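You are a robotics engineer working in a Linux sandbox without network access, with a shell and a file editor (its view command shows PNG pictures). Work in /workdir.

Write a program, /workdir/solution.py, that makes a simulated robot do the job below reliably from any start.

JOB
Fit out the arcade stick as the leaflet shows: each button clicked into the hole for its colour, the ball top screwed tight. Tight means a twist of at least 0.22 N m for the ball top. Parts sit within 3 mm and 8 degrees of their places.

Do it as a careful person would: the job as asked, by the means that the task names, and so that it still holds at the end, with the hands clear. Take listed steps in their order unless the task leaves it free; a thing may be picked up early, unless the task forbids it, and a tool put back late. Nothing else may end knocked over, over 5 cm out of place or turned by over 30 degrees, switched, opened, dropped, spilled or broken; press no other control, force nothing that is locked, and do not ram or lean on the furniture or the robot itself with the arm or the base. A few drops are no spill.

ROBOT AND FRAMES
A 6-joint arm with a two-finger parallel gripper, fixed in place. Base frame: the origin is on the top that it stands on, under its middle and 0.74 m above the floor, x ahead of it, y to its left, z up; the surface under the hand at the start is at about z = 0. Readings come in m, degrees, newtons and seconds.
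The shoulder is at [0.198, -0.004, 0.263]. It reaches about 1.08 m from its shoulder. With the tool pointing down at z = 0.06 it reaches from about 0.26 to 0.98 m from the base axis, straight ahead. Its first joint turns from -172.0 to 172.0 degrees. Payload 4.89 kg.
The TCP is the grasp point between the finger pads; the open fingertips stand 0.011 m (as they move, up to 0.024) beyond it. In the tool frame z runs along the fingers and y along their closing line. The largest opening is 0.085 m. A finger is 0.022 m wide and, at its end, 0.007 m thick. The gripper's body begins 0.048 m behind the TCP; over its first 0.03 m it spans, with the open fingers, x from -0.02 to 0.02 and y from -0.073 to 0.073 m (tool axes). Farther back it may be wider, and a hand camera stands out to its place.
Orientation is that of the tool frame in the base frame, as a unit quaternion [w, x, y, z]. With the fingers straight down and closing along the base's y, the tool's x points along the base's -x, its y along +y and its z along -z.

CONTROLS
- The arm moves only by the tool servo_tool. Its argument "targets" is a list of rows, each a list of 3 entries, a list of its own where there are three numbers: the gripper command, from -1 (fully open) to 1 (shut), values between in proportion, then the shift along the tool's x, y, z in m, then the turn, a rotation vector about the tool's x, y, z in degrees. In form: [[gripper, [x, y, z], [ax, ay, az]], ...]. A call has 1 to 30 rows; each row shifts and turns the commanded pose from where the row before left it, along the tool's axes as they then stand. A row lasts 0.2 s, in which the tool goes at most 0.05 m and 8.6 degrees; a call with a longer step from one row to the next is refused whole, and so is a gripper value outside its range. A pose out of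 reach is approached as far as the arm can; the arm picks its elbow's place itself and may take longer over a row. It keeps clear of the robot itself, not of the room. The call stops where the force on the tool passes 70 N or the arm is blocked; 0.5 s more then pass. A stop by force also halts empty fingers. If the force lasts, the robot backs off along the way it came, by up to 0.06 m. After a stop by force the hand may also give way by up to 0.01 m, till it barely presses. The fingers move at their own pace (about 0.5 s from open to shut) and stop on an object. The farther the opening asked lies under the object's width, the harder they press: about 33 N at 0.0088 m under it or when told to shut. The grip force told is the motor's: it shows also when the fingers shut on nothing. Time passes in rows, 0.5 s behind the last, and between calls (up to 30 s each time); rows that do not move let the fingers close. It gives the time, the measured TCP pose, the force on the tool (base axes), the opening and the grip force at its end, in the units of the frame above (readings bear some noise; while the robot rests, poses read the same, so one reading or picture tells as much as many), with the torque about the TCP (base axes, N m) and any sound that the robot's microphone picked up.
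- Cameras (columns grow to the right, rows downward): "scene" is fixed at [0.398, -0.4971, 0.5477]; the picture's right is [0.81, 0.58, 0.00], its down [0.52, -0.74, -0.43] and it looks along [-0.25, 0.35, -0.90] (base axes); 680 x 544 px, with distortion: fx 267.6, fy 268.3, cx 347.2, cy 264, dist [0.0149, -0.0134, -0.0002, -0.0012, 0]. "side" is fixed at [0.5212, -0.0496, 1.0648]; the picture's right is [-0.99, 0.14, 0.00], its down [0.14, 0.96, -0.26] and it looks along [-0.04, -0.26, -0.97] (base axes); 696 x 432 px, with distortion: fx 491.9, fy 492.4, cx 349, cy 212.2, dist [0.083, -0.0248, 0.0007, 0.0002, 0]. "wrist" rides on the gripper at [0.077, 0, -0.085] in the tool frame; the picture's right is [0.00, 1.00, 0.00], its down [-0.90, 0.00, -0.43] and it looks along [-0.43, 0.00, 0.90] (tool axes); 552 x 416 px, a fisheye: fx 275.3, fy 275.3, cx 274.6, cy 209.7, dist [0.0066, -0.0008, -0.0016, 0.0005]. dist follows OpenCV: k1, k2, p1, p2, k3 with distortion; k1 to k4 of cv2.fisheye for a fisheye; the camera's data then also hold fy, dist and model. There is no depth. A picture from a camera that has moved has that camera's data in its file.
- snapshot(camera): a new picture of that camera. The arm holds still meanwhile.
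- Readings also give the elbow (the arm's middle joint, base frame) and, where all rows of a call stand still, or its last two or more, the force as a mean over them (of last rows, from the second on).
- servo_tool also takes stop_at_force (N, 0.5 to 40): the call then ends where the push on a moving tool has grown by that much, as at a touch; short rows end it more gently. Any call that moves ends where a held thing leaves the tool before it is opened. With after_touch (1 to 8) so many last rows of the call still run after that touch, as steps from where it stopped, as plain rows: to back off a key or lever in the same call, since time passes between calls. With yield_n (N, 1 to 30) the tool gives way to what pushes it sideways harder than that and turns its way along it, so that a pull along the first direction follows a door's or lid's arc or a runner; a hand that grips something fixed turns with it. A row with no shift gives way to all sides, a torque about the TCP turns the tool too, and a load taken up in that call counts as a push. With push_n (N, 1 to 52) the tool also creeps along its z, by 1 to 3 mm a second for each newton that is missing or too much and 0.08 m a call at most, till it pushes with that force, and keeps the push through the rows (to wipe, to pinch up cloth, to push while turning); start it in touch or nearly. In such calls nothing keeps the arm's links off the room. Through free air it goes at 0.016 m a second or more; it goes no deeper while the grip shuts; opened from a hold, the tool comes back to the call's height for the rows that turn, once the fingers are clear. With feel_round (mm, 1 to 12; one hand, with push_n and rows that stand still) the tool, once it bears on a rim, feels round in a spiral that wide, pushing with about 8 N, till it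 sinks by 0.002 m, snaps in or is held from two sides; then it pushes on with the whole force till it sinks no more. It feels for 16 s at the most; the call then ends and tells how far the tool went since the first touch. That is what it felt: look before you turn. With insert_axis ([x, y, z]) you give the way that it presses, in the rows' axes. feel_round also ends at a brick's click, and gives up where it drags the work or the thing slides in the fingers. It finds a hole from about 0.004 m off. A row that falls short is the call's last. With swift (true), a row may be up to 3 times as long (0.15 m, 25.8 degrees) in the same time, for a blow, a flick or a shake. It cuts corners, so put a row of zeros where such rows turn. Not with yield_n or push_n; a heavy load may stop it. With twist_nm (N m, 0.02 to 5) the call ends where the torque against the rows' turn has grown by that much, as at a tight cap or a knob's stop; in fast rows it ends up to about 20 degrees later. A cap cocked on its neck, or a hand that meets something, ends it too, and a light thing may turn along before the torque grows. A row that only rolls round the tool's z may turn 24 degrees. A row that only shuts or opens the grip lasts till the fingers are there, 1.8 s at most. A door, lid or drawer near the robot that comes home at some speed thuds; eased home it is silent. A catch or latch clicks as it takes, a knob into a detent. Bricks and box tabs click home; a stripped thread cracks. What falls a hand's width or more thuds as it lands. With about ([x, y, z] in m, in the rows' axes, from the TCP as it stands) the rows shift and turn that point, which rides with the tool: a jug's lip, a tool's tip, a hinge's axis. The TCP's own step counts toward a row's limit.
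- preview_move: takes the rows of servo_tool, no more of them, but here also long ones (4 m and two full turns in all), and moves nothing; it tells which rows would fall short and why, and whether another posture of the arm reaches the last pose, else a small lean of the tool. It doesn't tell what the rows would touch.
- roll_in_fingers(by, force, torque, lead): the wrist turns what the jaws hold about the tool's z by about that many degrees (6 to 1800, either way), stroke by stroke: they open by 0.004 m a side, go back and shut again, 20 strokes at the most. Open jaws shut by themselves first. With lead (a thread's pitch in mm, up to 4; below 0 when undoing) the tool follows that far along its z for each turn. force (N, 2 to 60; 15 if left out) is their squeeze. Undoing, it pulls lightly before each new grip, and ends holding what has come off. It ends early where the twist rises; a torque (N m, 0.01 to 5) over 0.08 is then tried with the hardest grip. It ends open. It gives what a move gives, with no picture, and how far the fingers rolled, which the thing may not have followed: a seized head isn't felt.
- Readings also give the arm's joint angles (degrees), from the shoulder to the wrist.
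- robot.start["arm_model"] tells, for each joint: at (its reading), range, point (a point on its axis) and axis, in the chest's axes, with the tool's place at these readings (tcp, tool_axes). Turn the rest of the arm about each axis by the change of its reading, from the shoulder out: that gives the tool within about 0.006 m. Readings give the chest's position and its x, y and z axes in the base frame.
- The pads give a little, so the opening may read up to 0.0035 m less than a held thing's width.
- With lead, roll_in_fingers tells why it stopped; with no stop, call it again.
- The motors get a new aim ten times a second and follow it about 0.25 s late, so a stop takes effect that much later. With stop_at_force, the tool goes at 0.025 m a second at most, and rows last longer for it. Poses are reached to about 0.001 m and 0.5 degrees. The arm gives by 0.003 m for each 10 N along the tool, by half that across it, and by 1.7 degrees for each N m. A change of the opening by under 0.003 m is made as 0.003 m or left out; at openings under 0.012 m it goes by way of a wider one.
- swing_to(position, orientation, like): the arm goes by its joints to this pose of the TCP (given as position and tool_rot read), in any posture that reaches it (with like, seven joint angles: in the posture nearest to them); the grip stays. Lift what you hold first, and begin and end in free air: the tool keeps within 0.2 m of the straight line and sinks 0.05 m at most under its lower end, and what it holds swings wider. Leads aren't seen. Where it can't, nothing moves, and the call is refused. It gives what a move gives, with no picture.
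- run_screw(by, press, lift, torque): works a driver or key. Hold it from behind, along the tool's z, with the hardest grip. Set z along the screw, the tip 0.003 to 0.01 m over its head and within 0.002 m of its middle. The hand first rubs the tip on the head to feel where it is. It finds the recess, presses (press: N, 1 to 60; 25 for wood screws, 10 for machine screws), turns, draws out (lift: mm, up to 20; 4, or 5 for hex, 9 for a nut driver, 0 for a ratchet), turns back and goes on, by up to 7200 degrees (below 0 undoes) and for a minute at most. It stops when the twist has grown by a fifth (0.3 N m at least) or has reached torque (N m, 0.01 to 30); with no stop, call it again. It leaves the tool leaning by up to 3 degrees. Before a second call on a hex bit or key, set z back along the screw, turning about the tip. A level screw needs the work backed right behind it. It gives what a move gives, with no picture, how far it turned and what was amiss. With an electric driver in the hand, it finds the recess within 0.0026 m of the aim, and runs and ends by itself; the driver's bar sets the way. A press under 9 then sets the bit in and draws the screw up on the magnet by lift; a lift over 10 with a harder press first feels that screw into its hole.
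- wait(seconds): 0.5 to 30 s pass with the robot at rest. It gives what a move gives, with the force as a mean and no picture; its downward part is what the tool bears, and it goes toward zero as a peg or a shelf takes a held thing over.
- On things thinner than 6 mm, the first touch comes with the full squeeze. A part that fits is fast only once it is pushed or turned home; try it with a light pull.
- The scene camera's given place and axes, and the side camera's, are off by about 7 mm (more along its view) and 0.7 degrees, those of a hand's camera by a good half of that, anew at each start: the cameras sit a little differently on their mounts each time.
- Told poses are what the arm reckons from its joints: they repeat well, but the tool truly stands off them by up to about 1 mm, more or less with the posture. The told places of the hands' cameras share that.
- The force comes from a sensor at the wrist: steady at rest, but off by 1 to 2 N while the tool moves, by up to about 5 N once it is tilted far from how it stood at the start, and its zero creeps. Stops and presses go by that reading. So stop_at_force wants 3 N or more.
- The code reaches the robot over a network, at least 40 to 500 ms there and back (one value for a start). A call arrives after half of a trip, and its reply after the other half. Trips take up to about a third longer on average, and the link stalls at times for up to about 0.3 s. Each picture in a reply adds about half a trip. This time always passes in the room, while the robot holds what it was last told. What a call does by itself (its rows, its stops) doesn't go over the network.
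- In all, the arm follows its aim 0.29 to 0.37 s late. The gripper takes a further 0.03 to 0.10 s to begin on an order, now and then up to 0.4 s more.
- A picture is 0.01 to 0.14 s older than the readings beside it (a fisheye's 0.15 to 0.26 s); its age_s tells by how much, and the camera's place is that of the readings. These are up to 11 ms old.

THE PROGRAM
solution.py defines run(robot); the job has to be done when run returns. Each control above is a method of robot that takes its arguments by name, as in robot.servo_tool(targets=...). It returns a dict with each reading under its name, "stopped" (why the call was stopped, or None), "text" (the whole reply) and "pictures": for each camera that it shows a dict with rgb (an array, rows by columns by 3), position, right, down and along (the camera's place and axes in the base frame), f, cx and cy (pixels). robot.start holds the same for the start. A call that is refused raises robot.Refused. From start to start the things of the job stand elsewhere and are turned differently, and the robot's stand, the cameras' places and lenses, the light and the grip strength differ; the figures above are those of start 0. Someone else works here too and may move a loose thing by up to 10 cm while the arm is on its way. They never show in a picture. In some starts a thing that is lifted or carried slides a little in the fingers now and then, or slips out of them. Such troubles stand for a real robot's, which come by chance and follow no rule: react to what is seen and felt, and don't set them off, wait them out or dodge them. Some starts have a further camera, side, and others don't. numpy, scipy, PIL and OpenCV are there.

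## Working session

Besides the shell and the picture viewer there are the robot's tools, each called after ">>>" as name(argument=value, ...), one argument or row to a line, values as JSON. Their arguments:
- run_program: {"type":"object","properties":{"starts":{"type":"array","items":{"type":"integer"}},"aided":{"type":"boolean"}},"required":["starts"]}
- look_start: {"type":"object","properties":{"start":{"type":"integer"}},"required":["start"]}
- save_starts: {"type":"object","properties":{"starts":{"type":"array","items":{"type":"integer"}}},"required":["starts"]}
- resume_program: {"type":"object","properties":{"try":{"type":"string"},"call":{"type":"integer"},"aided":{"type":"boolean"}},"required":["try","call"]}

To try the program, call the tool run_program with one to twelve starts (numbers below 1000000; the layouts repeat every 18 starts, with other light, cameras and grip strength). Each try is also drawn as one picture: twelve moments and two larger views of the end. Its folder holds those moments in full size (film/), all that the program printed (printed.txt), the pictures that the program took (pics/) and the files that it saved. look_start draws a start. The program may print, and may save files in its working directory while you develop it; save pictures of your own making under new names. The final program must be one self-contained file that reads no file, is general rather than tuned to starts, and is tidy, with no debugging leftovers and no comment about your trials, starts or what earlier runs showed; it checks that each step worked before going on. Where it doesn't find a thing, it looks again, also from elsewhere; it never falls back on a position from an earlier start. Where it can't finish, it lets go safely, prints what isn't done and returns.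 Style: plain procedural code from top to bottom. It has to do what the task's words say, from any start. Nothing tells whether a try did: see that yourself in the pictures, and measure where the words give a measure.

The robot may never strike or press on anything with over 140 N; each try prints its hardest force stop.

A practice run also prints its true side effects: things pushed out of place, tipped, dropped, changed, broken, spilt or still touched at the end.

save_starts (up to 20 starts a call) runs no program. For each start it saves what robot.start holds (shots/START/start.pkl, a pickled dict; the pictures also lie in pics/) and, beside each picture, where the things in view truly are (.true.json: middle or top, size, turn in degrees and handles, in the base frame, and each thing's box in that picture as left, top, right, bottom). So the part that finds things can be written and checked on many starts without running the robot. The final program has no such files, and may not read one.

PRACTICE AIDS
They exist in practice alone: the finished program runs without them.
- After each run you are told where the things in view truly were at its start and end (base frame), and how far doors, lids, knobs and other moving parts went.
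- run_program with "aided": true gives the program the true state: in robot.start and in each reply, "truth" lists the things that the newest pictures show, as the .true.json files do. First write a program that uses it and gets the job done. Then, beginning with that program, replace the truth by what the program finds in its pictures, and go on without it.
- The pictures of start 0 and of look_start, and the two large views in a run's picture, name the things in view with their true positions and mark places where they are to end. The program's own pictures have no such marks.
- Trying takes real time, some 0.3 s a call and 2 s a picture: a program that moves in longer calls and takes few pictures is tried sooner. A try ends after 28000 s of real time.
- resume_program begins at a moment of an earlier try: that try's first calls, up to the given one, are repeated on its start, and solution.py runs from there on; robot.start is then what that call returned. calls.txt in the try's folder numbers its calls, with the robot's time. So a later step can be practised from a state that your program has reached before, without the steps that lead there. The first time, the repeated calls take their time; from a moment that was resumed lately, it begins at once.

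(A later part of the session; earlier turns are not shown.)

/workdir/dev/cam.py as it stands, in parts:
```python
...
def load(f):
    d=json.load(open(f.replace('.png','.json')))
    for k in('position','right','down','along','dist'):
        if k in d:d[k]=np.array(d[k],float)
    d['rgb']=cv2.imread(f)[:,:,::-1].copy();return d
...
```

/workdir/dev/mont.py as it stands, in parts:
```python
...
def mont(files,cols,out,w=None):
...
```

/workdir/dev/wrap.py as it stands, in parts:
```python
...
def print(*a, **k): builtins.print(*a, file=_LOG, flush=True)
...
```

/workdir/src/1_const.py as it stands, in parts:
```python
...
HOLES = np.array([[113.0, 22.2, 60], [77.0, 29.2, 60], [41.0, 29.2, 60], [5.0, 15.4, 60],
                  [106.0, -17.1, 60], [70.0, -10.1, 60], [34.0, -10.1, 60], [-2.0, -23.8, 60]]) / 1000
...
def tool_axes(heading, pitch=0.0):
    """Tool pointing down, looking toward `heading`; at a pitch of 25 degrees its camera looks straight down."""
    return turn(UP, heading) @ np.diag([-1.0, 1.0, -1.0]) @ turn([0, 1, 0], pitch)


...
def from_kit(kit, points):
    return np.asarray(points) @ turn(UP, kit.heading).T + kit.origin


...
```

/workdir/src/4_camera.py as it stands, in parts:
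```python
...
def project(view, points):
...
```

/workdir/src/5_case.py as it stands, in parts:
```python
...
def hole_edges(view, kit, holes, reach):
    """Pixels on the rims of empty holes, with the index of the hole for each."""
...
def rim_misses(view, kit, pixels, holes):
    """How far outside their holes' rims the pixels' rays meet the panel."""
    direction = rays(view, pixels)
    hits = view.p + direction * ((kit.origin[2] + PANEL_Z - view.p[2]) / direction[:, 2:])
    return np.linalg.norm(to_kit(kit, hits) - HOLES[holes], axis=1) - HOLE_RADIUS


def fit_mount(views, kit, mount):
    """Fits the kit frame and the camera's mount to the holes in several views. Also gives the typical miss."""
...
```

```bash
cd /workdir && cat src/5_case.py dev/collect.py dev/wrap.py dev/cam.py dev/mont.py dev/layouts.py
```

```text
# ---------------------------------------------------------------- finding the case and calibrating the wrist camera

def board_guesses(pictures):
    """Likely middles of the green board, best first."""
    grid = plan_grid(np.array([0.0, 0.0, MAT_Z]), 1.3, 0.01)
    green, seen = np.zeros(grid.shape[:2], np.float32), np.zeros(grid.shape[:2], np.float32)
    for picture in pictures:
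        view = make_view(picture)
        hue, saturation, value = cv2.split(cv2.cvtColor(cv2.blur(view.rgb, (3, 3)), cv2.COLOR_RGB2HSV))
        pixels = project(view, grid)
        green += sample(ramp(np.abs(hue - 135), 45, 35) * ramp(saturation, 0.15, 0.25) * ramp(value, 0.08, 0.15), pixels)
        seen += sample(ramp(value, 0.08, 0.15), pixels)
    green /= np.maximum(seen, 1)
    best = np.full(green.shape, -np.inf)
    for heading in range(0, 180, 10):
        x, y, _ = np.moveaxis(np.abs(plan_grid(np.zeros(3), 0.45, 0.01) @ turn(UP, heading)), -1, 0)
        on_board, on_case = (x < BOARD_HALF[0]) & (y < BOARD_HALF[1]), (x < CASE_HALF[0]) & (y < CASE_HALF[1])
        pattern = np.where(on_case, -1.0, np.where(on_board, 1.0, -0.5 * ((x < 0.40) & (y < 0.20))))
        best = np.maximum(best, cv2.filter2D(green, -1, pattern.astype(np.float32), borderType=cv2.BORDER_CONSTANT))
    guesses = []
    while best.max() > 100 and len(guesses) < 3:
        guesses.append(grid[np.unravel_index(best.argmax(), best.shape)])
        best[np.linalg.norm(grid - guesses[-1], axis=-1) < 0.3] = 0
    return guesses


def match_holes(view, middle, half, headings):
    """The kit frame whose eight holes best match dark discs in a view, and how clear the match is."""
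    cell = 0.0015
    grid = plan_grid(middle, half + 0.14, cell)
    shade = np.log(sample(view.rgb.mean(2), project(view, grid)) + 0.05)
    r = np.linalg.norm(plan_grid(np.zeros(3), 0.021, cell), axis=-1)
    disc, ring = (r < 0.0135).astype(np.float32), ((r > 0.0165) & (r < 0.020)).astype(np.float32)
    dark = np.clip(cv2.filter2D(shade, -1, ring / ring.sum() - disc / disc.sum()), -0.2, 1.5)
    dark = np.sign(dark) * np.sqrt(np.abs(dark))
    edge, best, kit = round(0.14 / cell), -np.inf, None
    size = len(grid) - 2 * edge
    for heading in headings:
        shifts = np.round(HOLES @ turn(UP, heading).T / cell).astype(int) + edge
        score = np.mean([dark[j:j + size, i:i + size] for i, j, _ in shifts], axis=0)
        if score.max() > best:
            j, i = np.unravel_index(score.argmax(), score.shape)
            best, kit = score.max(), SimpleNamespace(origin=grid[j + edge, i + edge] - PANEL_Z * UP, heading=float(heading))
    return kit, best


def find_case(job):
    """Looks for the case where the fixed cameras suggest, then all round the robot."""
    fixed = [picture for name, picture in job.robot.start["pictures"].items() if name != "wrist"]
    places = board_guesses(fixed)
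    bearing = np.degrees(np.arctan2(job.p[1], job.p[0]))
    places += [turn(UP, a) @ [0.55, 0, 0] for a in sorted(range(-70, 71, 35), key=lambda a: abs(a - bearing))]
    move_straight(job, np.array([*job.p[:2], 0.36]))
    for place in places:
        flat = place * [1, 1, 0]
        above = unit(flat) * np.clip(np.linalg.norm(flat) - 0.05, 0.40, 0.65) + 0.36 * UP
        nearest = min(np.linalg.norm((job.p + t * (above - job.p))[:2]) for t in np.linspace(0, 1, 11))
        way = (line if nearest > 0.36 else arc)(job.aim_p, job.aim_axes, above, job.aim_axes)
        follow(job, way + way[-1:])
        view = look(job)
        kit, score = match_holes(view, flat + PANEL_Z * UP, 0.25, np.arange(0, 360, 3))
        if score > 0.65:
            return kit
        places[len(places):] = [] if len(places) > 12 else board_guesses([job.robot.snapshot(camera="scene")["pictures"]["scene"]])[:1]
    raise GiveUp("the case was not found")


def hole_edges(view, kit, holes, reach):
    """Pixels on the rims of empty holes, with the index of the hole for each."""
    offsets = np.linspace(-reach, reach, 41)
    spokes = circle(32)[:, None] * (HOLE_RADIUS + offsets)[:, None]
    pixels = project(view, from_kit(kit, HOLES[holes, None, None] + spokes)).reshape(-1, len(offsets), 2)
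    rise = np.gradient(sample(view.light.mean(2), pixels, smooth=True), axis=1)
    rise = cv2.blur(rise, (5, 1))
    peak = rise.argmax(1)
    good = (peak > 0) & (peak < len(offsets) - 1) & (rise.max(1) > 0.15 * np.median(rise.max(1)))
    return pixels[np.arange(len(peak)), peak][good], np.repeat(holes, 32)[good]


def rim_misses(view, kit, pixels, holes):
    """How far outside their holes' rims the pixels' rays meet the panel."""
    direction = rays(view, pixels)
    hits = view.p + direction * ((kit.origin[2] + PANEL_Z - view.p[2]) / direction[:, 2:])
    return np.linalg.norm(to_kit(kit, hits) - HOLES[holes], axis=1) - HOLE_RADIUS


def fit_mount(views, kit, mount):
    """Fits the kit frame and the camera's mount to the holes in several views. Also gives the typical miss."""
    def unpack(x):
        for view in views:
            place_camera(view, mount + x[:6])
        return SimpleNamespace(origin=kit.origin + x[6:9], heading=kit.heading + np.degrees(x[9]))

    def misses(x, edges):
        frame = unpack(x)
        rims = [rim_misses(view, frame, *edge) - x[10] for view, edge in zip(views, edges)]
        return np.concatenate([np.concatenate(rims) / 0.0002, x[:3] / 0.005, x[3:6] / 0.01])

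    seen = [match_holes(view, from_kit(kit, PANEL_Z * UP), 0.03, kit.heading + np.arange(-4, 4.1, 1))[0] for view in views]
    edges = [hole_edges(view, own, np.arange(8), 0.004) for view, own in zip(views, seen)]
    x = np.zeros(11)
    for reach in (0.003, 0.002, 0.0015, None):
        fit = least_squares(misses, x, args=(edges,), loss="soft_l1", x_scale=1e-3)
        x = fit.x
        if reach:
            edges = [hole_edges(view, unpack(x), np.arange(8), reach) for view in views]
    return unpack(x), mount + x[:6], np.median(np.abs(fit.fun)) * 0.0002


def calibrate(job):
    """Views the holes from several sides to learn where the case stands and how the camera sits on the hand."""
    views = []
    for distance in (0.21, 0.24, 0.19):
        target = from_kit(job.kit, HOLES.mean(0))
        stations = [camera_pose(job, target, job.kit.heading + heading, pitch, distance)
                    for heading in (0, 45, 90, 135, 180, 225, 315) for pitch in (-15, 25)]
        stations = [station for station in stations if clearance(job, *station, FULL_OPENING)[0] > 0.015]
        stations.sort(key=lambda station: joints_for(*station)[5])
        if stations and joints_for(*stations[0])[5] + joints_for(*stations[-1])[5] < 2 * joints_for(job.p, job.axes)[5]:
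            stations.reverse()
        for i in np.unique(np.round(np.linspace(0, len(stations) - 1, min(7, len(stations)))).astype(int)):
            if travel(job, *stations[i]):
                views.append(look(job))
        if len(views) >= 4:
            kit, mount, miss = fit_mount(views, job.kit, job.mount)
            if miss < 0.0004:
                job.kit, job.mount = kit, mount
                return
    raise GiveUp("the case could not be measured")


def find_leaflet(job, view):
    """Finds the leaflet's foot by the step from wood to paper along its lower edges; keeps the old one if unclear."""
    pale = 1 - cv2.cvtColor(cv2.blur(view.rgb, (3, 3)), cv2.COLOR_RGB2HSV)[..., 1]
    slope = np.array([0, np.sin(LEAFLET_LEAN), np.cos(LEAFLET_LEAN)])
    foot = np.linspace(-0.2, 0.2, 21)[:, None] * [1, 0, 0]
    sides = np.vstack([np.linspace(0.005, 0.07, 6)[:, None] * slope + [s * LEAFLET_HALF, 0, 0] for s in (-1, 1)])
    inward = np.vstack([np.tile(slope, (len(foot), 1)), -np.sign(sides) * [1, 0, 0]]) * 0.004
    outline = np.vstack([foot, sides])
    x, y = np.meshgrid(np.arange(-0.16, 0.161, 0.004), np.arange(0.13, 0.25, 0.003))
    origins = np.column_stack([x.ravel(), y.ravel(), np.zeros(x.size)])
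    best = 0.12
    for heading in np.arange(-15, 15.1, 1.5):
        inner, outer = (sample(pale, project(view, from_kit(job.kit, origins[:, None] + points @ turn(UP, heading).T)))
                        for points in (outline + inward, outline - inward))
        score = np.minimum(inner - outer, 0.4).mean(1)
        if score.max() > best:
            best, job.leaflet = score.max(), SimpleNamespace(origin=origins[score.argmax()], heading=heading, half=LEAFLET_HALF)
    return best


def start_job(robot):
    job = SimpleNamespace(robot=robot, heard="", grip=-1.0, held=None, parts=[], kit=None,
                          leaflet=SimpleNamespace(origin=np.array([0, LEAFLET_FOOT, 0]), heading=0.0, half=LEAFLET_HALF + 0.1))
    note_reading(job, robot.start)
    aim_here(job)
    wrist = robot.start["pictures"]["wrist"]
    job.mount = np.concatenate([(np.array(wrist["position"]) - job.p) @ job.axes, np.zeros(3)])
    job.gaze = np.array(wrist["along"]) @ job.axes
    return job

def run(robot):
    job = start_job(robot)
    _tag[0]='find'
    job.kit = find_case(job); print(job.kit)
    _tag[0]='calib'
    calibrate(job); print(job.kit, job.mount)
    seen={}
    for x in (0, 0.27, -0.25):
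        _tag[0]='over'
        v = go_and_look(job, from_kit(job.kit, [x, 0.05, 0]), (0.42, 0.36), (20, 10))
        if x == 0: print(find_leaflet(job, v), job.leaflet)
        for t in robot.truth: seen[t['name'], tuple(t['centre'])] = t
    for t in seen.values():
        kind = [k for k in SHAPES if k in t['name']]
        if kind: job.parts.append(SimpleNamespace(kind=kind[0], name=t['name'], p=np.array(t['centre']), measured=False))
    for part in sorted(job.parts, key=lambda q: to_kit(job.kit, q.p)[0]):
        views = []
        for i in range(3):
            _tag[0] = ('close', part.name, tuple(part.p))
            v = go_and_look(job, part.p, (0.19, 0.23, 0.28), (-10, 5, 25), views, (part,))
            if v is None: print('no view', part); break
            views.append(v)
        print(part.name, part.p, [(int(np.linalg.norm(v.p-part.p)*1e3), int(angle_between(unit(v.p-part.p), UP))) for v in views])


# ---- dev wrapper
import pickle, time, traceback, builtins
np.set_printoptions(precision=4, suppress=True, linewidth=200)
_LOG = open("log.txt", "w")
def print(*a, **k): builtins.print(*a, file=_LOG, flush=True)
class _Spy:
    def __init__(s, robot):
        s._r = robot; s.start = robot.start; s.Refused = robot.Refused; s.truth = robot.start.get("truth"); s.n = 0
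    def __getattr__(s, name):
        f = getattr(s._r, name)
        def call(**k):
            r = f(**k); s.n += 1
            if name == "snapshot": s.truth = r.get("truth"); s.last = k["camera"]
            elif name != "preview_move":
                extra = {a: b for a, b in r.items() if a not in ('time_s','position','tool_rot','force','torque','opening','grip_force','stopped','pictures','text','truth','joint angles','elbow','chest position','chest axes','arm_model',"joints allow a turn about the tool's z of",'mean force') and not a.startswith('stopped in')}
                builtins.print(s.n, name, len(k.get('targets', [])), {a: b for a, b in k.items() if a != 'targets'}, 't', r['time_s'], r['position'], 'F', r['force'], 'T', r['torque'], 'op', r['opening'], r['grip_force'], str(r['stopped'])[:90], extra, file=_CALLS, flush=True)
            return r
        return call
_CALLS = open("moves.txt", "w"); _VIEWS = open("views.pkl", "wb")
_look = look
_tag = [""]; _count = [0]
def look(job):
    v = _look(job)
    v.index = _count[0]; _count[0] += 1
    d = {k: x for k, x in vars(v).items() if k not in ("rgb", "light") and np.size(x) < 100}
    st = {k: getattr(job, k) for k in ("kit", "mount", "leaflet", "held", "aim_p", "aim_axes", "parts", "gaze")}
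    st["parts"] = [SimpleNamespace(**{k: x for k, x in vars(q).items() if k != "views"}) for q in st["parts"]]
    st["held"] = st["held"] and SimpleNamespace(**{k: x for k, x in vars(st["held"]).items() if k != "views"})
    pickle.dump(dict(view=d, truth=job.robot.truth, tag=_tag[0] or "/".join(f.name for f in traceback.extract_stack()[-5:-1]), call=job.robot.n, t=job.reading["time_s"], **st), _VIEWS); _VIEWS.flush()
    return v
_run = run
def run(robot):
    t = time.time()
    try: _run(_Spy(robot))
    except Exception: traceback.print_exc(file=_LOG); _LOG.flush(); raise
    print("real time", round(time.time() - t), "cpu", round(time.process_time()))
import json,cv2,numpy as np,pickle,glob
from scipy.spatial.transform import Rotation as Rot
np.set_printoptions(precision=4, suppress=True, linewidth=200)
def load(f):
    d=json.load(open(f.replace('.png','.json')))
    for k in('position','right','down','along','dist'):
        if k in d:d[k]=np.array(d[k],float)
    d['rgb']=cv2.imread(f)[:,:,::-1].copy();return d
def pose(c,corr=None):
    R=np.array([c['right'],c['down'],c['along']]).T;u,_,v=np.linalg.svd(R);R=u@v;p=c['position']
    if corr is not None:
        p=p+R@corr[:3];R=R@Rot.from_rotvec(corr[3:6]).as_matrix()
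    return p,R
def proj(c,P,corr=None):
    p,R=pose(c,corr);Q=(np.asarray(P)-p)@R;k=c['dist']
    if c['model']=='fisheye':
        r=np.hypot(Q[...,0],Q[...,1])+1e-12;t=np.arctan2(r,Q[...,2]);t2=t*t
        s=t*(1+t2*(k[0]+t2*(k[1]+t2*(k[2]+t2*k[3]))))/r;x,y=Q[...,0]*s,Q[...,1]*s
    else:
        a,b=Q[...,0]/Q[...,2],Q[...,1]/Q[...,2];r2=a*a+b*b;s=1+r2*(k[0]+r2*(k[1]+r2*k[4]))
        x=a*s+2*k[2]*a*b+k[3]*(r2+2*a*a);y=b*s+k[2]*(r2+2*b*b)+2*k[3]*a*b
    return np.stack([c['f']*x+c['cx'],c['fy']*y+c['cy']],-1)
def ortho(c,x0,x1,y0,y1,z,res,corr=None):
    X,Y=np.meshgrid(np.arange(x0,x1,res),np.arange(y0,y1,res))
    uv=proj(c,np.stack([X,Y,0*X+z],-1),corr).astype(np.float32)
    return cv2.remap(c['rgb'],uv[...,0],uv[...,1],cv2.INTER_CUBIC)
def rays(c,uv,corr=None):
    p,R=pose(c,corr);uv=np.asarray(uv,float).reshape(-1,2);k=c['dist']
    if c['model']=='fisheye':
        n=(uv-[c['cx'],c['cy']])/c['f'];d=np.linalg.norm(n,axis=1)+1e-12;t=d.copy()
        for _ in range(5):t=d/(1+t**2*(k[0]+t**2*(k[1]+t**2*(k[2]+t**2*k[3]))))
        D=np.c_[n/d[:,None]*np.sin(t)[:,None],np.cos(t)]
    else:
        n=cv2.undistortPoints(uv[:,None],np.array([[c['f'],0,c['cx']],[0,c['fy'],c['cy']],[0,0,1]]),k)[:,0];D=np.c_[n,np.ones(len(n))];D/=np.linalg.norm(D,axis=1)[:,None]
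    return p,D@R.T
def back(c,uv,z,corr=None):
    p,D=rays(c,uv,corr);return p+D*((z-p[2])/D[:,2])[:,None]
import cv2,sys,numpy as np
def mont(files,cols,out,w=None):
    ims=[cv2.imread(f) if isinstance(f,str) else f for f in files]
    H=max(i.shape[0] for i in ims);W=max(i.shape[1] for i in ims)
    rows=(len(ims)+cols-1)//cols
    M=np.zeros((rows*H,cols*W,3),np.uint8)
    for k,i in enumerate(ims):
        M[k//cols*H:k//cols*H+i.shape[0],k%cols*W:k%cols*W+i.shape[1]]=i
    if w: M=cv2.resize(M,(w,int(M.shape[0]*w/M.shape[1])),interpolation=cv2.INTER_AREA)
    cv2.imwrite(out,M)
if __name__=='__main__':
    mont(sys.argv[3:],int(sys.argv[2]),sys.argv[1])
import json,glob,numpy as np
def things(s):
    T={}
    for f in glob.glob(f'/workdir/shots/{s%18}/pics/*.true.json'):
        for t in json.load(open(f))['things']: T[(t['name'],tuple(t['centre']))]=t
    return list(T.values())
def case(s):
    w=[t for t in things(s) if t['name']=='dust washer'][0]
    yaw=-45 if s%18==11 else -90 if s%18 in(1,4,5,15,17) else 180
    a=np.radians(yaw)
    return np.array(w['centre'][:2])+0.28*np.array([np.cos(a),np.sin(a)]),a
def frame(s):
    c,a=case(s);return np.r_[c,0],np.array([[np.cos(a),-np.sin(a),0],[np.sin(a),np.cos(a),0],[0,0,1]])
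```

```bash
cd /workdir && cat runs/009_start10/log.txt && ls runs/009_start10/pics | head -100 | tr '\n' ' ' && python3 - <<'E'
import pickle
f=open('runs/009_start10/views.pkl','rb')
R=[]
while True:
    try: R.append(pickle.load(f))
    except EOFError: break
print(len(R))
for r in R: print(r['view']['index'], r['tag'] if isinstance(r['tag'],str) else r['tag'][:2], r['t'], r['view']['tool_p'])
for t in R[-1]['truth']: print(t)
E
cat dev/calib.py
```

```text
namespace(origin=array([ 0.528 , -0.3025,  0.    ]), heading=180.0)
namespace(origin=array([ 0.53  , -0.3059, -0.0007]), heading=np.float64(179.26095738415188)) [ 0.0748  0.0001 -0.08   -0.0021 -0.0102  0.0123]
0.2103112 namespace(origin=array([-0.064,  0.163,  0.   ]), heading=np.float64(0.0), half=0.21)
dust washer [ 0.81  -0.305  0.02 ] [(189, 35), (190, 35), (189, 35)]
ball top [ 0.757 -0.339  0.024] [(190, 35), (189, 35), (190, 35)]
shaft sleeve [ 0.489 -0.444  0.023] [(188, 35), (190, 35), (189, 20)]
red arcade button [ 0.349 -0.129  0.016] [(190, 35), (189, 35), (189, 20)]
blue arcade button [ 0.325 -0.405  0.023] [(189, 35), (190, 35), (189, 35)]
teal arcade button [ 0.316 -0.213  0.023] [(190, 35), (189, 35), (189, 35)]
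orange arcade button [ 0.264 -0.145  0.015] [(189, 35), (190, 35), (279, 35)]
green arcade button [ 0.248 -0.401  0.023] [(190, 35), (190, 35), (189, 35)]
white arcade button [ 0.228 -0.321  0.023] [(189, 35), (190, 35), (189, 35)]
white arcade button [ 0.183 -0.141  0.015] [(190, 0), (279, 35), (280, 35)]
yellow arcade button [ 0.138 -0.395  0.015] [(188, 35), (189, 35), (189, 20)]
real time 143 cpu 3
000_scene.json 000_scene.png 000_side.json 000_side.png 000_wrist.json 000_wrist.png 003_wrist.json 003_wrist.png 006_wrist.json 006_wrist.png 008_wrist.json 008_wrist.png 011_wrist.json 011_wrist.png 013_wrist.json 013_wrist.png 016_wrist.json 016_wrist.png 018_wrist.json 018_wrist.png 021_wrist.json 021_wrist.png 023_wrist.json 023_wrist.png 026_wrist.json 026_wrist.png 028_wrist.json 028_wrist.png 031_wrist.json 031_wrist.png 034_wrist.json 034_wrist.png 036_wrist.json 036_wrist.png 039_wrist.json 039_wrist.png 041_wrist.json 041_wrist.png 044_wrist.json 044_wrist.png 046_wrist.json 046_wrist.png 049_wrist.json 049_wrist.png 051_wrist.json 051_wrist.png 054_wrist.json 054_wrist.png 056_wrist.json 056_wrist.png 059_wrist.json 059_wrist.png 061_wrist.json 061_wrist.png 064_wrist.json 064_wrist.png 067_wrist.json 067_wrist.png 069_wrist.json 069_wrist.png 072_wrist.json 072_wrist.png 075_wrist.json 075_wrist.png 077_wrist.json 077_wrist.png 080_wrist.json 080_wrist.png 082_wrist.json 082_wrist.png 085_wrist.json 085_wrist.png 087_wrist.json 087_wrist.png 090_wrist.json 090_wrist.png 092_wrist.json 092_wrist.png 096_wrist.json 096_wrist.png 098_wrist.json 098_wrist.png 100_wrist.json 100_wrist.png 104_wrist.json 104_wrist.png 107_wrist.json 107_wrist.png 109_wrist.json 109_wrist.png 111_wrist.json 111_wrist.png 114_wrist.json 114_wrist.png 44
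0 find 4.7 [ 0.4969 -0.2848  0.3602]
1 calib 7.5 [ 0.4445 -0.3355  0.1577]
2 calib 10.2 [ 0.4334 -0.3068  0.1583]
3 calib 13.0 [ 0.4442 -0.28    0.1585]
4 calib 16.1 [ 0.4722 -0.3394  0.16  ]
5 calib 18.9 [ 0.4719 -0.267   0.1581]
6 calib 21.7 [ 0.5001 -0.2785  0.1583]
7 calib 24.4 [ 0.5112 -0.3069  0.1578]
8 over 27.6 [ 0.5265 -0.3553  0.3166]
9 over 31.0 [ 0.2581 -0.3493  0.316 ]
10 over 36.0 [ 0.7762 -0.3584  0.315 ]
11 ('close', 'dust washer') 39.0 [ 0.8311 -0.298   0.1086]
12 ('close', 'dust washer') 42.5 [ 0.8063 -0.2832  0.1095]
13 ('close', 'dust washer') 46.1 [ 0.7873 -0.3046  0.1089]
14 ('close', 'ball top') 48.0 [ 0.7342 -0.3388  0.1139]
15 ('close', 'ball top') 51.6 [ 0.7528 -0.361   0.1125]
16 ('close', 'ball top') 57.2 [ 0.7534 -0.3171  0.1136]
17 ('close', 'shaft sleeve') 60.4 [ 0.5    -0.4244  0.1108]
18 ('close', 'shaft sleeve') 64.0 [ 0.4718 -0.4284  0.1123]
19 ('close', 'shaft sleeve') 68.2 [ 0.49   -0.4436  0.1147]
20 ('close', 'red arcade button') 71.7 [ 0.3521 -0.1511  0.1063]
21 ('close', 'red arcade button') 74.8 [ 0.3319 -0.1437  0.105 ]
22 ('close', 'red arcade button') 79.0 [ 0.3498 -0.1301  0.1075]
23 ('close', 'blue arcade button') 82.0 [ 0.3283 -0.3829  0.112 ]
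24 ('close', 'blue arcade button') 85.6 [ 0.3479 -0.4048  0.1125]
25 ('close', 'blue arcade button') 91.2 [ 0.3043 -0.3978  0.1116]
26 ('close', 'teal arcade button') 93.7 [ 0.2936 -0.2206  0.1115]
27 ('close', 'teal arcade button') 97.3 [ 0.3203 -0.2349  0.1122]
28 ('close', 'teal arcade button') 103.9 [ 0.3204 -0.1917  0.1118]
29 ('close', 'orange arcade button') 107.5 [ 0.2862 -0.1446  0.1042]
30 ('close', 'orange arcade button') 110.0 [ 0.2818 -0.1598  0.1042]
31 ('close', 'orange arcade button') 114.2 [ 0.3013 -0.0805  0.1775]
32 ('close', 'green arcade button') 117.6 [ 0.2599 -0.3815  0.1118]
33 ('close', 'green arcade button') 121.2 [ 0.2692 -0.4084  0.1122]
34 ('close', 'green arcade button') 126.8 [ 0.2311 -0.3862  0.1119]
35 ('close', 'white arcade button') 128.9 [ 0.2169 -0.302   0.1119]
36 ('close', 'white arcade button') 134.6 [ 0.2106 -0.3352  0.1125]
37 ('close', 'white arcade button') 137.2 [ 0.2238 -0.3435  0.1116]
38 ('close', 'white arcade button') 141.1 [ 0.2156 -0.141   0.1011]
39 ('close', 'white arcade button') 148.3 [ 0.2533 -0.1158  0.1774]
40 ('close', 'white arcade button') 151.9 [ 0.2206 -0.2054  0.1786]
41 ('close', 'yellow arcade button') 154.6 [ 0.1542 -0.4089  0.1031]
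42 ('close', 'yellow arcade button') 158.2 [ 0.1558 -0.3812  0.1042]
43 ('close', 'yellow arcade button') 162.4 [ 0.1387 -0.3955  0.1066]
{'name': 'shaft sleeve', 'centre': [0.489, -0.444, 0.023], 'size': [0.014, 0.014, 0.029], 'yaw': -98.0, 'tilt': 0, 'foot_top_z': [0.008, 0.037]}
{'name': 'dust washer', 'centre': [0.81, -0.305, 0.02], 'size': [0.038, 0.036, 0.002], 'yaw': -180.0, 'tilt': 0, 'foot_top_z': [0.019, 0.021]}
{'name': 'red arcade button', 'centre': [0.349, -0.129, 0.016], 'size': [0.033, 0.033, 0.031], 'yaw': 148.0, 'tilt': 84, 'foot_top_z': [-0.005, 0.037]}
{'name': 'orange arcade button', 'centre': [0.264, -0.145, 0.015], 'size': [0.033, 0.033, 0.031], 'yaw': -52.0, 'tilt': 0, 'foot_top_z': [0.0, 0.031]}
{'name': 'yellow arcade button', 'centre': [0.138, -0.395, 0.015], 'size': [0.033, 0.033, 0.031], 'yaw': 116.0, 'tilt': 0, 'foot_top_z': [0.0, 0.031]}
{'name': 'white arcade button', 'centre': [0.183, -0.141, 0.015], 'size': [0.033, 0.033, 0.031], 'yaw': -100.0, 'tilt': 0, 'foot_top_z': [0.0, 0.031]}
{'name': 'blue arcade button', 'centre': [0.325, -0.405, 0.023], 'size': [0.033, 0.033, 0.031], 'yaw': -180.0, 'tilt': 0, 'foot_top_z': [0.008, 0.039]}
{'name': 'teal arcade button', 'centre': [0.316, -0.213, 0.023], 'size': [0.033, 0.033, 0.031], 'yaw': -113.0, 'tilt': 0, 'foot_top_z': [0.008, 0.039]}
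{'name': 'green arcade button', 'centre': [0.248, -0.401, 0.023], 'size': [0.033, 0.033, 0.031], 'yaw': -89.0, 'tilt': 0, 'foot_top_z': [0.008, 0.039]}
{'name': 'white arcade button', 'centre': [0.228, -0.321, 0.023], 'size': [0.033, 0.033, 0.031], 'yaw': -73.0, 'tilt': 0, 'foot_top_z': [0.008, 0.039]}
{'name': 'ball top', 'centre': [0.757, -0.339, 0.024], 'size': [0.035, 0.035, 0.032], 'yaw': 104.0, 'tilt': 0, 'foot_top_z': [0.008, 0.04]}
{'name': 'arcade stick case', 'centre': [0.53, -0.305, 0.054], 'size': [0.308, 0.208, 0.091], 'yaw': -180.0, 'tilt': 0, 'foot_top_z': [0.008, 0.099]}
{'name': 'green project board', 'centre': [0.53, -0.305, 0.012], 'size': [0.7, 0.29, 0.023], 'yaw': -180.0, 'tilt': 0, 'foot_top_z': [0.0, 0.023]}
import sys;sys.path.insert(0,'/workdir/dev')
from cam import *
from scipy.optimize import least_squares
from scipy.ndimage import map_coordinates
H0=np.array([[113.4,22.1],[77.4,29.1],[41.5,29.1],[5.5,15.3],[106.4,-17.2],[70.4,-10.2],[34.5,-10.2],[-1.5,-23.9]])*1e-3
a=np.linspace(0,2*np.pi,36,endpoint=False);U=np.stack([np.cos(a),np.sin(a),0*a],-1)
def calib(cs,H):
    x=np.r_[np.zeros(6),0.06,0.015,H.ravel()]
    for it,w in enumerate([0.008,0.005,0.003,0.002,0.0015,0.0015]):
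        obs=[]
        for ci,c in enumerate(cs):
            g=(c['rgb']/255.)**2.2;g=g.mean(2)
            for k in range(8):
                C=np.r_[x[8+2*k:10+2*k],x[6]];rr=x[7]+np.linspace(-w,w,61)
                uv=proj(c,C+U[:,None]*rr[None,:,None],x[:6]);v=map_coordinates(g,[uv[...,1],uv[...,0]],order=3)
                d=np.gradient(v,axis=1);j=d.argmax(1)
                for i in range(36):
                    if 0<j[i]<60: obs.append((ci,k,*uv[i,j[i]]))
        obs=np.array(obs)
        def res(x):
            o=[]
            for ci,c in enumerate(cs):
                m=obs[obs[:,0]==ci];P=back(c,m[:,2:],x[6],x[:6]);C=x[8:24].reshape(8,2)[m[:,1].astype(int)]
                o.append(np.linalg.norm(P[:,:2]-C,axis=1)-x[7])
            return np.r_[np.concatenate(o)*1e3/0.2,x[:3]/0.004,x[3:6]/0.007]
        s=least_squares(res,x,loss='soft_l1',x_scale=1e-3);x=s.x
    print(x[:3]*1e3,np.degrees(x[3:6]),x[6:8],np.median(abs(s.fun))*0.2)
    return x
def tri(cs,uvs,corr):
    A=np.zeros((3,3));b=np.zeros(3)
    for c,uv in zip(cs,uvs):
        p,D=rays(c,uv,corr);M=np.eye(3)-np.outer(D[0],D[0]);A+=M;b+=M@p
    P=np.linalg.solve(A,b);return P,[np.round(proj(c,P,corr)-uv,1).tolist() for c,uv in zip(cs,uvs)]
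if __name__=='__main__':
    L=lambda i:load(f'runs/007_start6/pics/{i:03d}_wrist.png')
    x=calib([L(i) for i in(3,6,8,11,13,16)],np.array([0.63,-0.255])-H0);corr=x[:6];np.save('dev/corr6.npy',corr)
    print(-(x[8:].reshape(8,2)-[0.63,-0.255])*1e3)
    px=lambda k,u,v:np.array([((u-396*(k%5))+0.5)/3.3-0.5+215,((v-396*(k//5))+0.5)/3.3-0.5+150])
    cs=[L(i) for i in(19,22,24,27)]
    print('tip',tri(cs[1:],[px(1,641,236),px(2,1047,228),px(3,1434,190)],corr))
    print('shoulder',tri(cs,[px(0,236,180),px(1,639,177),px(2,1045,169),px(3,1432,190)],corr))
    print('base',tri(cs,[px(0,234,61),px(1,635,59),px(2,1041,51),px(3,1425,187)],corr))
    print('washer',tri([L(34),L(36)],[px(5,237,579),px(6,631,576)],corr))
    print('sleeve top',tri([L(31),L(29)],[px(4,1819,260),px(14,1818,1017)],corr))
    print('ball',tri([L(i) for i in(38,41,44,47)],[px(7,1024,583),px(8,1422,582),px(9,1827,577),px(10,236,983)],corr))
    print('ballhole',tri([L(i) for i in(38,44,47)],[px(7,1033,644),px(9,1775,641),px(10,291,1018)],corr))
```

View /workdir/start0/pics/000_scene.png

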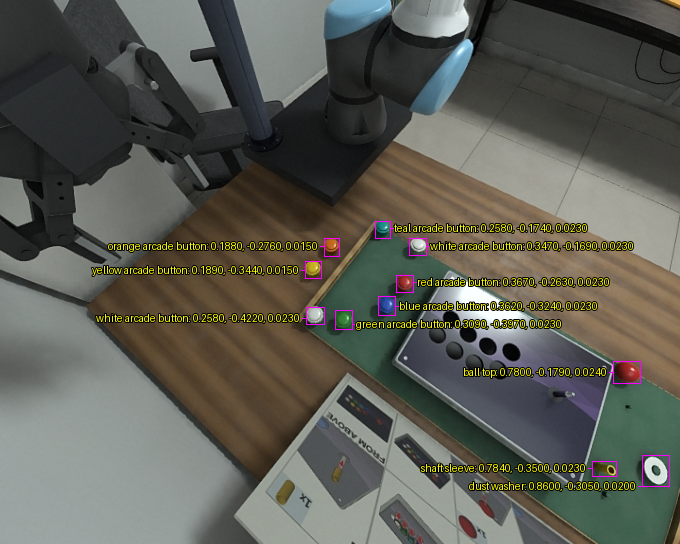

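```bash
cd /workdir && cat > dev/data.py <<'E'
import sys,glob,pickle,json,cv2,numpy as np,os
sys.path.insert(0,'/workdir/dev')
from types import SimpleNamespace
np.set_printoptions(precision=4, suppress=True, linewidth=200)
def src():
    g={}
    for f in sorted(glob.glob('/workdir/src/*.py')):
        exec(compile(open(f).read(),f,'exec'),g)
    return g
def records(run):
    if isinstance(run,int): run=glob.glob(f'/workdir/runs/{run:03d}_*')[0]
    f=open(run+'/views.pkl','rb');R=[]
    while True:
        try: R.append(pickle.load(f))
        except EOFError: break
    files=sorted(glob.glob(run+'/pics/*_wrist.png'),key=lambda s:int(os.path.basename(s).split('_')[0]))
    files=[x for x in files if int(os.path.basename(x).split('_')[0])>0]
    for r in R:
        r['file']=files[r['view']['index']] if r['view']['index']<len(files) else None; r['run']=run
    return R
def view(r):
    v=SimpleNamespace(**r['view'])
    v.rgb=np.ascontiguousarray(cv2.imread(r['file'])[:,:,::-1]).astype(np.float32)/255
    v.light=v.rgb**2.2
    return v
def bgr(x): return np.ascontiguousarray((np.clip(x,0,1)*255).astype(np.uint8)[:,:,::-1])
E
cat > dev/t_cal.py <<'E'
from data import *
globals().update(src())
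R=records(9)
V=[view(r) for r in R]
for v in V[:12]:
    print(v.tool_p, (v.told_p-v.tool_p)@v.tool_axes*1e3, np.degrees(Rotation.from_matrix(v.tool_axes.T@v.told_axes).as_rotvec()))
kit=R[1]['kit'];m=R[1]['mount']
for idx in ([1,2,3,4,5,6,7],[0,1,2,3,4,5,6,7],[0,1,2,3,4,5,6,7,8,9,10],[1,4,7,8,9,10]):
    k,mm,miss=fit_mount([V[i] for i in idx],kit,m)
    print(idx,k,mm,miss)
E
cd dev && python3 t_cal.py
```

```text
[ 0.4969 -0.2848  0.3602] [ 77.3994   0.3548 -84.5   ] [-19.9082 -19.9436  88.4547]
[ 0.4445 -0.3355  0.1577] [ 77.0355   0.4795 -84.5621] [-19.9477 -19.9416  88.3989]
[ 0.4334 -0.3068  0.1583] [ 77.4824   0.579  -84.7271] [-19.8906 -20.0045  88.3818]
[ 0.4442 -0.28    0.1585] [ 77.396   -0.2899 -84.9978] [-19.8646 -19.9412  88.4133]
[ 0.4722 -0.3394  0.16  ] [ 77.4129  -0.6837 -84.5607] [-20.0066 -19.9813  88.4201]
[ 0.4719 -0.267   0.1581] [ 77.2271  -0.9096 -84.724 ] [-19.9892 -20.0062  88.4067]
[ 0.5001 -0.2785  0.1583] [ 76.9258  -0.4249 -84.6395] [-19.9639 -20.1339  88.3466]
[ 0.5112 -0.3069  0.1578] [ 76.3361  -0.2205 -84.2281] [-20.0054 -19.9866  88.4285]
[ 0.5265 -0.3553  0.3166] [ 76.3085  -0.3987 -84.8214] [-20.0047 -19.9927  88.3922]
[ 0.2581 -0.3493  0.316 ] [ 76.2301   0.4663 -84.9177] [-20.0566 -20.0189  88.3837]
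[ 0.7762 -0.3584  0.315 ] [ 76.0817  -0.0435 -84.9612] [-19.9849 -20.0123  88.3642]
[ 0.8311 -0.298   0.1086] [ 76.338   -0.7764 -84.5347] [-20.0036 -20.1018  88.3212]
[1, 2, 3, 4, 5, 6, 7] namespace(origin=array([ 0.53  , -0.3059, -0.0007]), heading=np.float64(179.26095738415188)) [ 0.0748  0.0001 -0.08   -0.0021 -0.0102  0.0123] 0.00018709889419089802
[0, 1, 2, 3, 4, 5, 6, 7] namespace(origin=array([ 0.53  , -0.306 , -0.0007]), heading=np.float64(179.09400605826312)) [ 0.0744  0.0003 -0.0802  0.0003 -0.0113  0.0147] 0.00019896050139808517
[0, 1, 2, 3, 4, 5, 6, 7, 8, 9, 10] namespace(origin=array([ 0.53  , -0.3051, -0.0006]), heading=np.float64(180.07411953822074)) [ 0.075  -0.0012 -0.0811 -0.0014 -0.0036  0.0006] 0.0002770481600787852
[1, 4, 7, 8, 9, 10] namespace(origin=array([ 0.5299, -0.3048, -0.0013]), heading=np.float64(180.06908079197632)) [ 0.0762 -0.0012 -0.0801 -0.0065 -0.0043  0.0003] 0.00033357770981495144
```

```bash
cd /workdir && cat > dev/t_cal.py <<'E'
from data import *
G=src();globals().update(G)
R=records(9)
V=[view(r) for r in R]
kit=R[1]['kit'];m=R[1]['mount']
for v in V[:14]: print((v.told_p-v.tool_p-v.tool_axes@[0.077,0,-0.085])*1e3)
idx=list(range(11))
k,mm,miss=fit_mount([V[i] for i in idx],kit,m)
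edges=[hole_edges(V[i],k,np.arange(8),0.0015) for i in idx]
def fit(model,free):
    def un(x):
        for i in idx:
            v=V[i]
            T=Rotation.from_rotvec(x[11:14]).as_matrix() if 'tilt' in free else np.eye(3)
            A=v.told_axes if 'rd' not in model else v.tool_axes@V[0].tool_axes.T@V[0].told_axes
            if 'told' in model: v.p=v.told_p+T@v.tool_axes@x[:3]
            else: v.p=v.tool_p+T@v.tool_axes@(x[:3]+[0.077,0,-0.085])
            v.axes=T@A@Rotation.from_rotvec(x[3:6]).as_matrix()
            v.focal=R[i]['view']['focal']*(1+(x[14] if 'f' in free else 0))
        return SimpleNamespace(origin=k.origin+x[6:9],heading=k.heading+np.degrees(x[9]))
    def res(x):
        f=un(x)
        return np.concatenate([(rim_misses(V[i],f,*e)-x[10])/np.linalg.norm(V[i].p-from_kit(f,HOLES.mean(0)))*0.2/0.0002 for i,e in zip(idx,edges)]+[x[:3]/0.005,x[3:6]/0.01,x[11:]/0.01])
    s=least_squares(res,np.zeros(15),loss='soft_l1',x_scale=1e-3);f=un(s.x)
    print(model,free,'cost',round(s.cost),f,s.x[:3]*1e3,np.degrees(s.x[3:6]),s.x[10]*1e3,np.degrees(s.x[11:14]),s.x[14])
    out=[]
    for i,e in zip(idx,edges):
        g=lambda d:(rim_misses(V[i],SimpleNamespace(origin=f.origin+[d[0],d[1],0],heading=f.heading),*e)-d[2])/0.0002
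        t=least_squares(g,np.zeros(3),loss='soft_l1',x_scale=1e-3);out.append(np.round(t.x*1e3,2).tolist())
    print('   ',out)
for model in('tool','told','tool rd'):
    for free in((),('tilt',),('f',),('tilt','f')): fit(model,free)
E
cd dev && python3 t_cal.py
```

```text
[-0.4002  0.354  -0.5   ]
[-0.2809  0.3966 -0.4322]
[-0.3991  0.5756 -0.3896]
[-0.4749  0.0655 -0.105 ]
[-0.6821  0.5621 -0.2229]
[-0.9104  0.1495 -0.3222]
[-0.4167  0.1798 -0.3316]
[-0.8411  0.2234 -0.5725]
[-0.4166  0.5778 -0.402 ]
[-0.7499  0.3696 -0.3435]
[-0.7842  0.333  -0.3475]
[-0.9532  0.4792 -0.3454]
[-0.6445  0.3463 -0.391 ]
[-0.3495  0.3742 -0.3014]
tool () cost 1920 namespace(origin=array([ 0.53  , -0.3051, -0.0006]), heading=np.float64(180.04967644455894)) [-2.2055 -1.1776  4.3326] [-0.0722 -0.2302  0.0413] 0.08520193797888437 [0. 0. 0.] 0.0
    [[0.52, -0.41, 0.16], [-0.17, 0.04, -0.01], [0.09, -0.31, 0.14], [-0.18, 0.24, 0.08], [0.23, -0.05, 0.01], [0.11, 0.08, 0.09], [-0.16, 0.04, 0.14], [-0.18, 0.05, 0.13], [0.8, 0.16, 0.09], [-0.68, -0.19, 0.17], [1.45, 0.06, 0.02]]
tool ('tilt',) cost 1812 namespace(origin=array([ 0.5298, -0.3049, -0.0007]), heading=np.float64(180.1085278938642)) [-2.259  -1.3034  4.4592] [-0.0481 -0.237   0.2202] 0.08108132806734193 [0.054  0.0454 0.2369] 0.0
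    [[0.33, -0.17, 0.16], [-0.14, 0.0, -0.01], [0.11, -0.34, 0.13], [-0.14, 0.24, 0.06], [-0.0, -0.01, 0.01], [0.19, 0.07, 0.08], [-0.08, -0.02, 0.13], [-0.15, -0.02, 0.13], [0.87, 0.34, 0.09], [-0.66, 0.07, 0.16], [1.39, 0.01, 0.02]]
tool ('f',) cost 1755 namespace(origin=array([ 0.53  , -0.3051, -0.0005]), heading=np.float64(180.07545531250716)) [-2.966  -1.4534  5.6964] [-0.0524 -0.1577  0.0335] 0.06797219254791025 [-0.  0.  0.] -0.005942121325426058
    [[0.26, -0.27, 0.19], [-0.13, 0.03, -0.04], [0.13, -0.31, 0.12], [-0.16, 0.23, 0.06], [0.24, -0.08, -0.01], [0.12, 0.1, 0.07], [-0.17, 0.05, 0.11], [-0.18, 0.06, 0.1], [0.68, 0.02, 0.11], [-0.38, -0.2, 0.21], [0.05, 0.02, 0.07]]
tool ('tilt', 'f') cost 1677 namespace(origin=array([ 0.5299, -0.305 , -0.0006]), heading=np.float64(180.12408037326963)) [-2.9139 -1.5714  5.7117] [-0.0462 -0.1607  0.1982] 0.0672931927386067 [0.0281 0.0108 0.212 ] -0.005523028746517406
    [[0.24, -0.08, 0.18], [-0.13, 0.01, -0.04], [0.14, -0.33, 0.11], [-0.13, 0.24, 0.05], [0.02, -0.05, -0.01], [0.18, 0.08, 0.07], [-0.11, 0.0, 0.11], [-0.15, -0.0, 0.1], [0.77, 0.14, 0.11], [-0.32, 0.01, 0.2], [0.18, -0.08, 0.07]]
told () cost 1798 namespace(origin=array([ 0.5294, -0.3048, -0.0004]), heading=np.float64(180.05135232077564)) [-2.3375 -1.1905  3.591 ] [-0.0173 -0.2195  0.0458] 0.08902942210372787 [0. 0. 0.] 0.0
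    [[0.44, -0.29, 0.16], [-0.08, -0.01, -0.02], [0.04, -0.01, 0.14], [-0.06, 0.0, 0.1], [0.14, -0.03, 0.02], [-0.21, 0.07, 0.09], [0.11, 0.01, 0.14], [-0.1, -0.05, 0.11], [0.92, 0.39, 0.09], [-0.89, -0.12, 0.17], [1.39, 0.03, 0.01]]
told ('tilt',) cost 1760 namespace(origin=array([ 0.5293, -0.3047, -0.0004]), heading=np.float64(180.08645683685938)) [-2.3769 -1.4086  3.6085] [-0.0014 -0.2088  0.0993] 0.08676310780600352 [0.0229 0.0237 0.0807] 0.0
    [[0.34, -0.19, 0.16], [-0.04, -0.03, -0.02], [0.05, -0.02, 0.13], [-0.04, 0.03, 0.09], [-0.01, -0.01, 0.02], [-0.14, 0.08, 0.09], [0.17, -0.04, 0.14], [-0.11, -0.1, 0.11], [0.94, 0.49, 0.09], [-0.88, 0.01, 0.16], [1.32, 0.01, 0.01]]
told ('f',) cost 1603 namespace(origin=array([ 0.5294, -0.3048, -0.0003]), heading=np.float64(180.08337226237703)) [-3.1353 -1.457   5.0541] [ 0.0012 -0.1486  0.0362] 0.07085735501857071 [0. 0. 0.] -0.006383206442858907
    [[0.15, -0.15, 0.19], [-0.04, -0.01, -0.05], [0.08, -0.01, 0.11], [-0.04, 0.0, 0.08], [0.15, -0.05, 0.0], [-0.21, 0.09, 0.07], [0.09, 0.02, 0.11], [-0.11, -0.04, 0.07], [0.78, 0.26, 0.11], [-0.54, -0.11, 0.22], [-0.13, 0.0, 0.06]]
told ('tilt', 'f') cost 1577 namespace(origin=array([ 0.5294, -0.3048, -0.0003]), heading=np.float64(180.1061806604138)) [-3.129  -1.6746  5.0938] [ 0.0002 -0.1336  0.0953] 0.07064857234598701 [-0.0045 -0.0063  0.077 ] -0.006444514561849267
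    [[0.19, -0.11, 0.19], [-0.06, -0.01, -0.05], [0.09, 0.01, 0.11], [-0.0, 0.01, 0.08], [-0.0, -0.05, 0.0], [-0.17, 0.08, 0.07], [0.13, 0.0, 0.11], [-0.09, -0.07, 0.07], [0.83, 0.28, 0.1], [-0.48, -0.04, 0.21], [-0.08, -0.06, 0.06]]
tool rd () cost 1837 namespace(origin=array([ 0.5302, -0.305 , -0.0005]), heading=np.float64(180.1178139116384)) [-2.2186 -1.1946  4.2434] [-0.1424 -0.1967 -0.0566] 0.08624688946423305 [0. 0. 0.] 0.0
    [[0.84, -0.46, 0.16], [-0.23, 0.1, -0.0], [0.04, -0.13, 0.15], [0.04, 0.0, 0.11], [-0.03, -0.07, 0.01], [-0.07, 0.18, 0.08], [0.19, 0.08, 0.11], [-0.26, 0.04, 0.12], [0.7, 0.06, 0.09], [-0.51, -0.31, 0.17], [1.49, -0.27, 0.01]]
tool rd ('tilt',) cost 1713 namespace(origin=array([ 0.5299, -0.3047, -0.0007]), heading=np.float64(180.16047753529776)) [-2.3475 -1.191   4.3235] [-0.091  -0.2135 -0.0216] 0.07864808687711536 [0.1119 0.1016 0.074 ] 0.0
    [[0.36, -0.19, 0.16], [-0.15, 0.06, 0.0], [0.06, -0.19, 0.14], [0.04, -0.01, 0.08], [-0.07, -0.02, 0.02], [-0.02, 0.18, 0.06], [0.25, 0.02, 0.1], [-0.26, -0.01, 0.13], [0.67, 0.32, 0.09], [-0.64, -0.1, 0.17], [1.15, -0.12, 0.03]]
tool rd ('f',) cost 1672 namespace(origin=array([ 0.5302, -0.305 , -0.0004]), heading=np.float64(180.13827532106365)) [-3.0046 -1.4851  5.577 ] [-0.1143 -0.1206 -0.0559] 0.06970268525435992 [0. 0. 0.] -0.005965537129871186
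    [[0.55, -0.28, 0.19], [-0.19, 0.1, -0.03], [0.07, -0.13, 0.12], [0.06, 0.01, 0.09], [-0.02, -0.1, -0.01], [-0.07, 0.2, 0.06], [0.16, 0.09, 0.09], [-0.26, 0.06, 0.09], [0.6, -0.07, 0.1], [-0.19, -0.36, 0.22], [0.15, -0.27, 0.05]]
tool rd ('tilt', 'f') cost 1606 namespace(origin=array([ 0.53  , -0.3048, -0.0006]), heading=np.float64(180.16868153638276)) [-2.9456 -1.4307  5.4512] [-0.0883 -0.146  -0.0383] 0.06610362931195156 [0.09   0.0683 0.0508] -0.004950550108131929
    [[0.28, -0.1, 0.18], [-0.14, 0.06, -0.02], [0.08, -0.18, 0.12], [0.05, -0.01, 0.07], [-0.05, -0.06, -0.0], [-0.04, 0.2, 0.04], [0.21, 0.05, 0.08], [-0.26, 0.01, 0.1], [0.59, 0.15, 0.11], [-0.33, -0.15, 0.21], [0.12, -0.17, 0.06]]
```

```bash
cd /workdir && cat > dev/crops.py <<'E'
from data import *
from mont import mont
globals().update(src())
import sys
run=int(sys.argv[1])
R=records(run);ims=[]
for r in R:
    if r['tag'][0]=='close':
        v=view(r);u=project(v,np.array(r['tag'][2])).astype(int)
        c=cv2.getRectSubPix(bgr(v.rgb),(100,100),(float(u[0]),float(u[1])))
        ims.append(cv2.resize(c,None,fx=2.2,fy=2.2,interpolation=cv2.INTER_CUBIC))
mont(ims,9,'/workdir/dev/a.png')
mont([r['file'] for r in R if r['tag'] in('over','find')],2,'/workdir/dev/m1.png')
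E
cd dev && python3 crops.py 9
```

```text
(no output)
```

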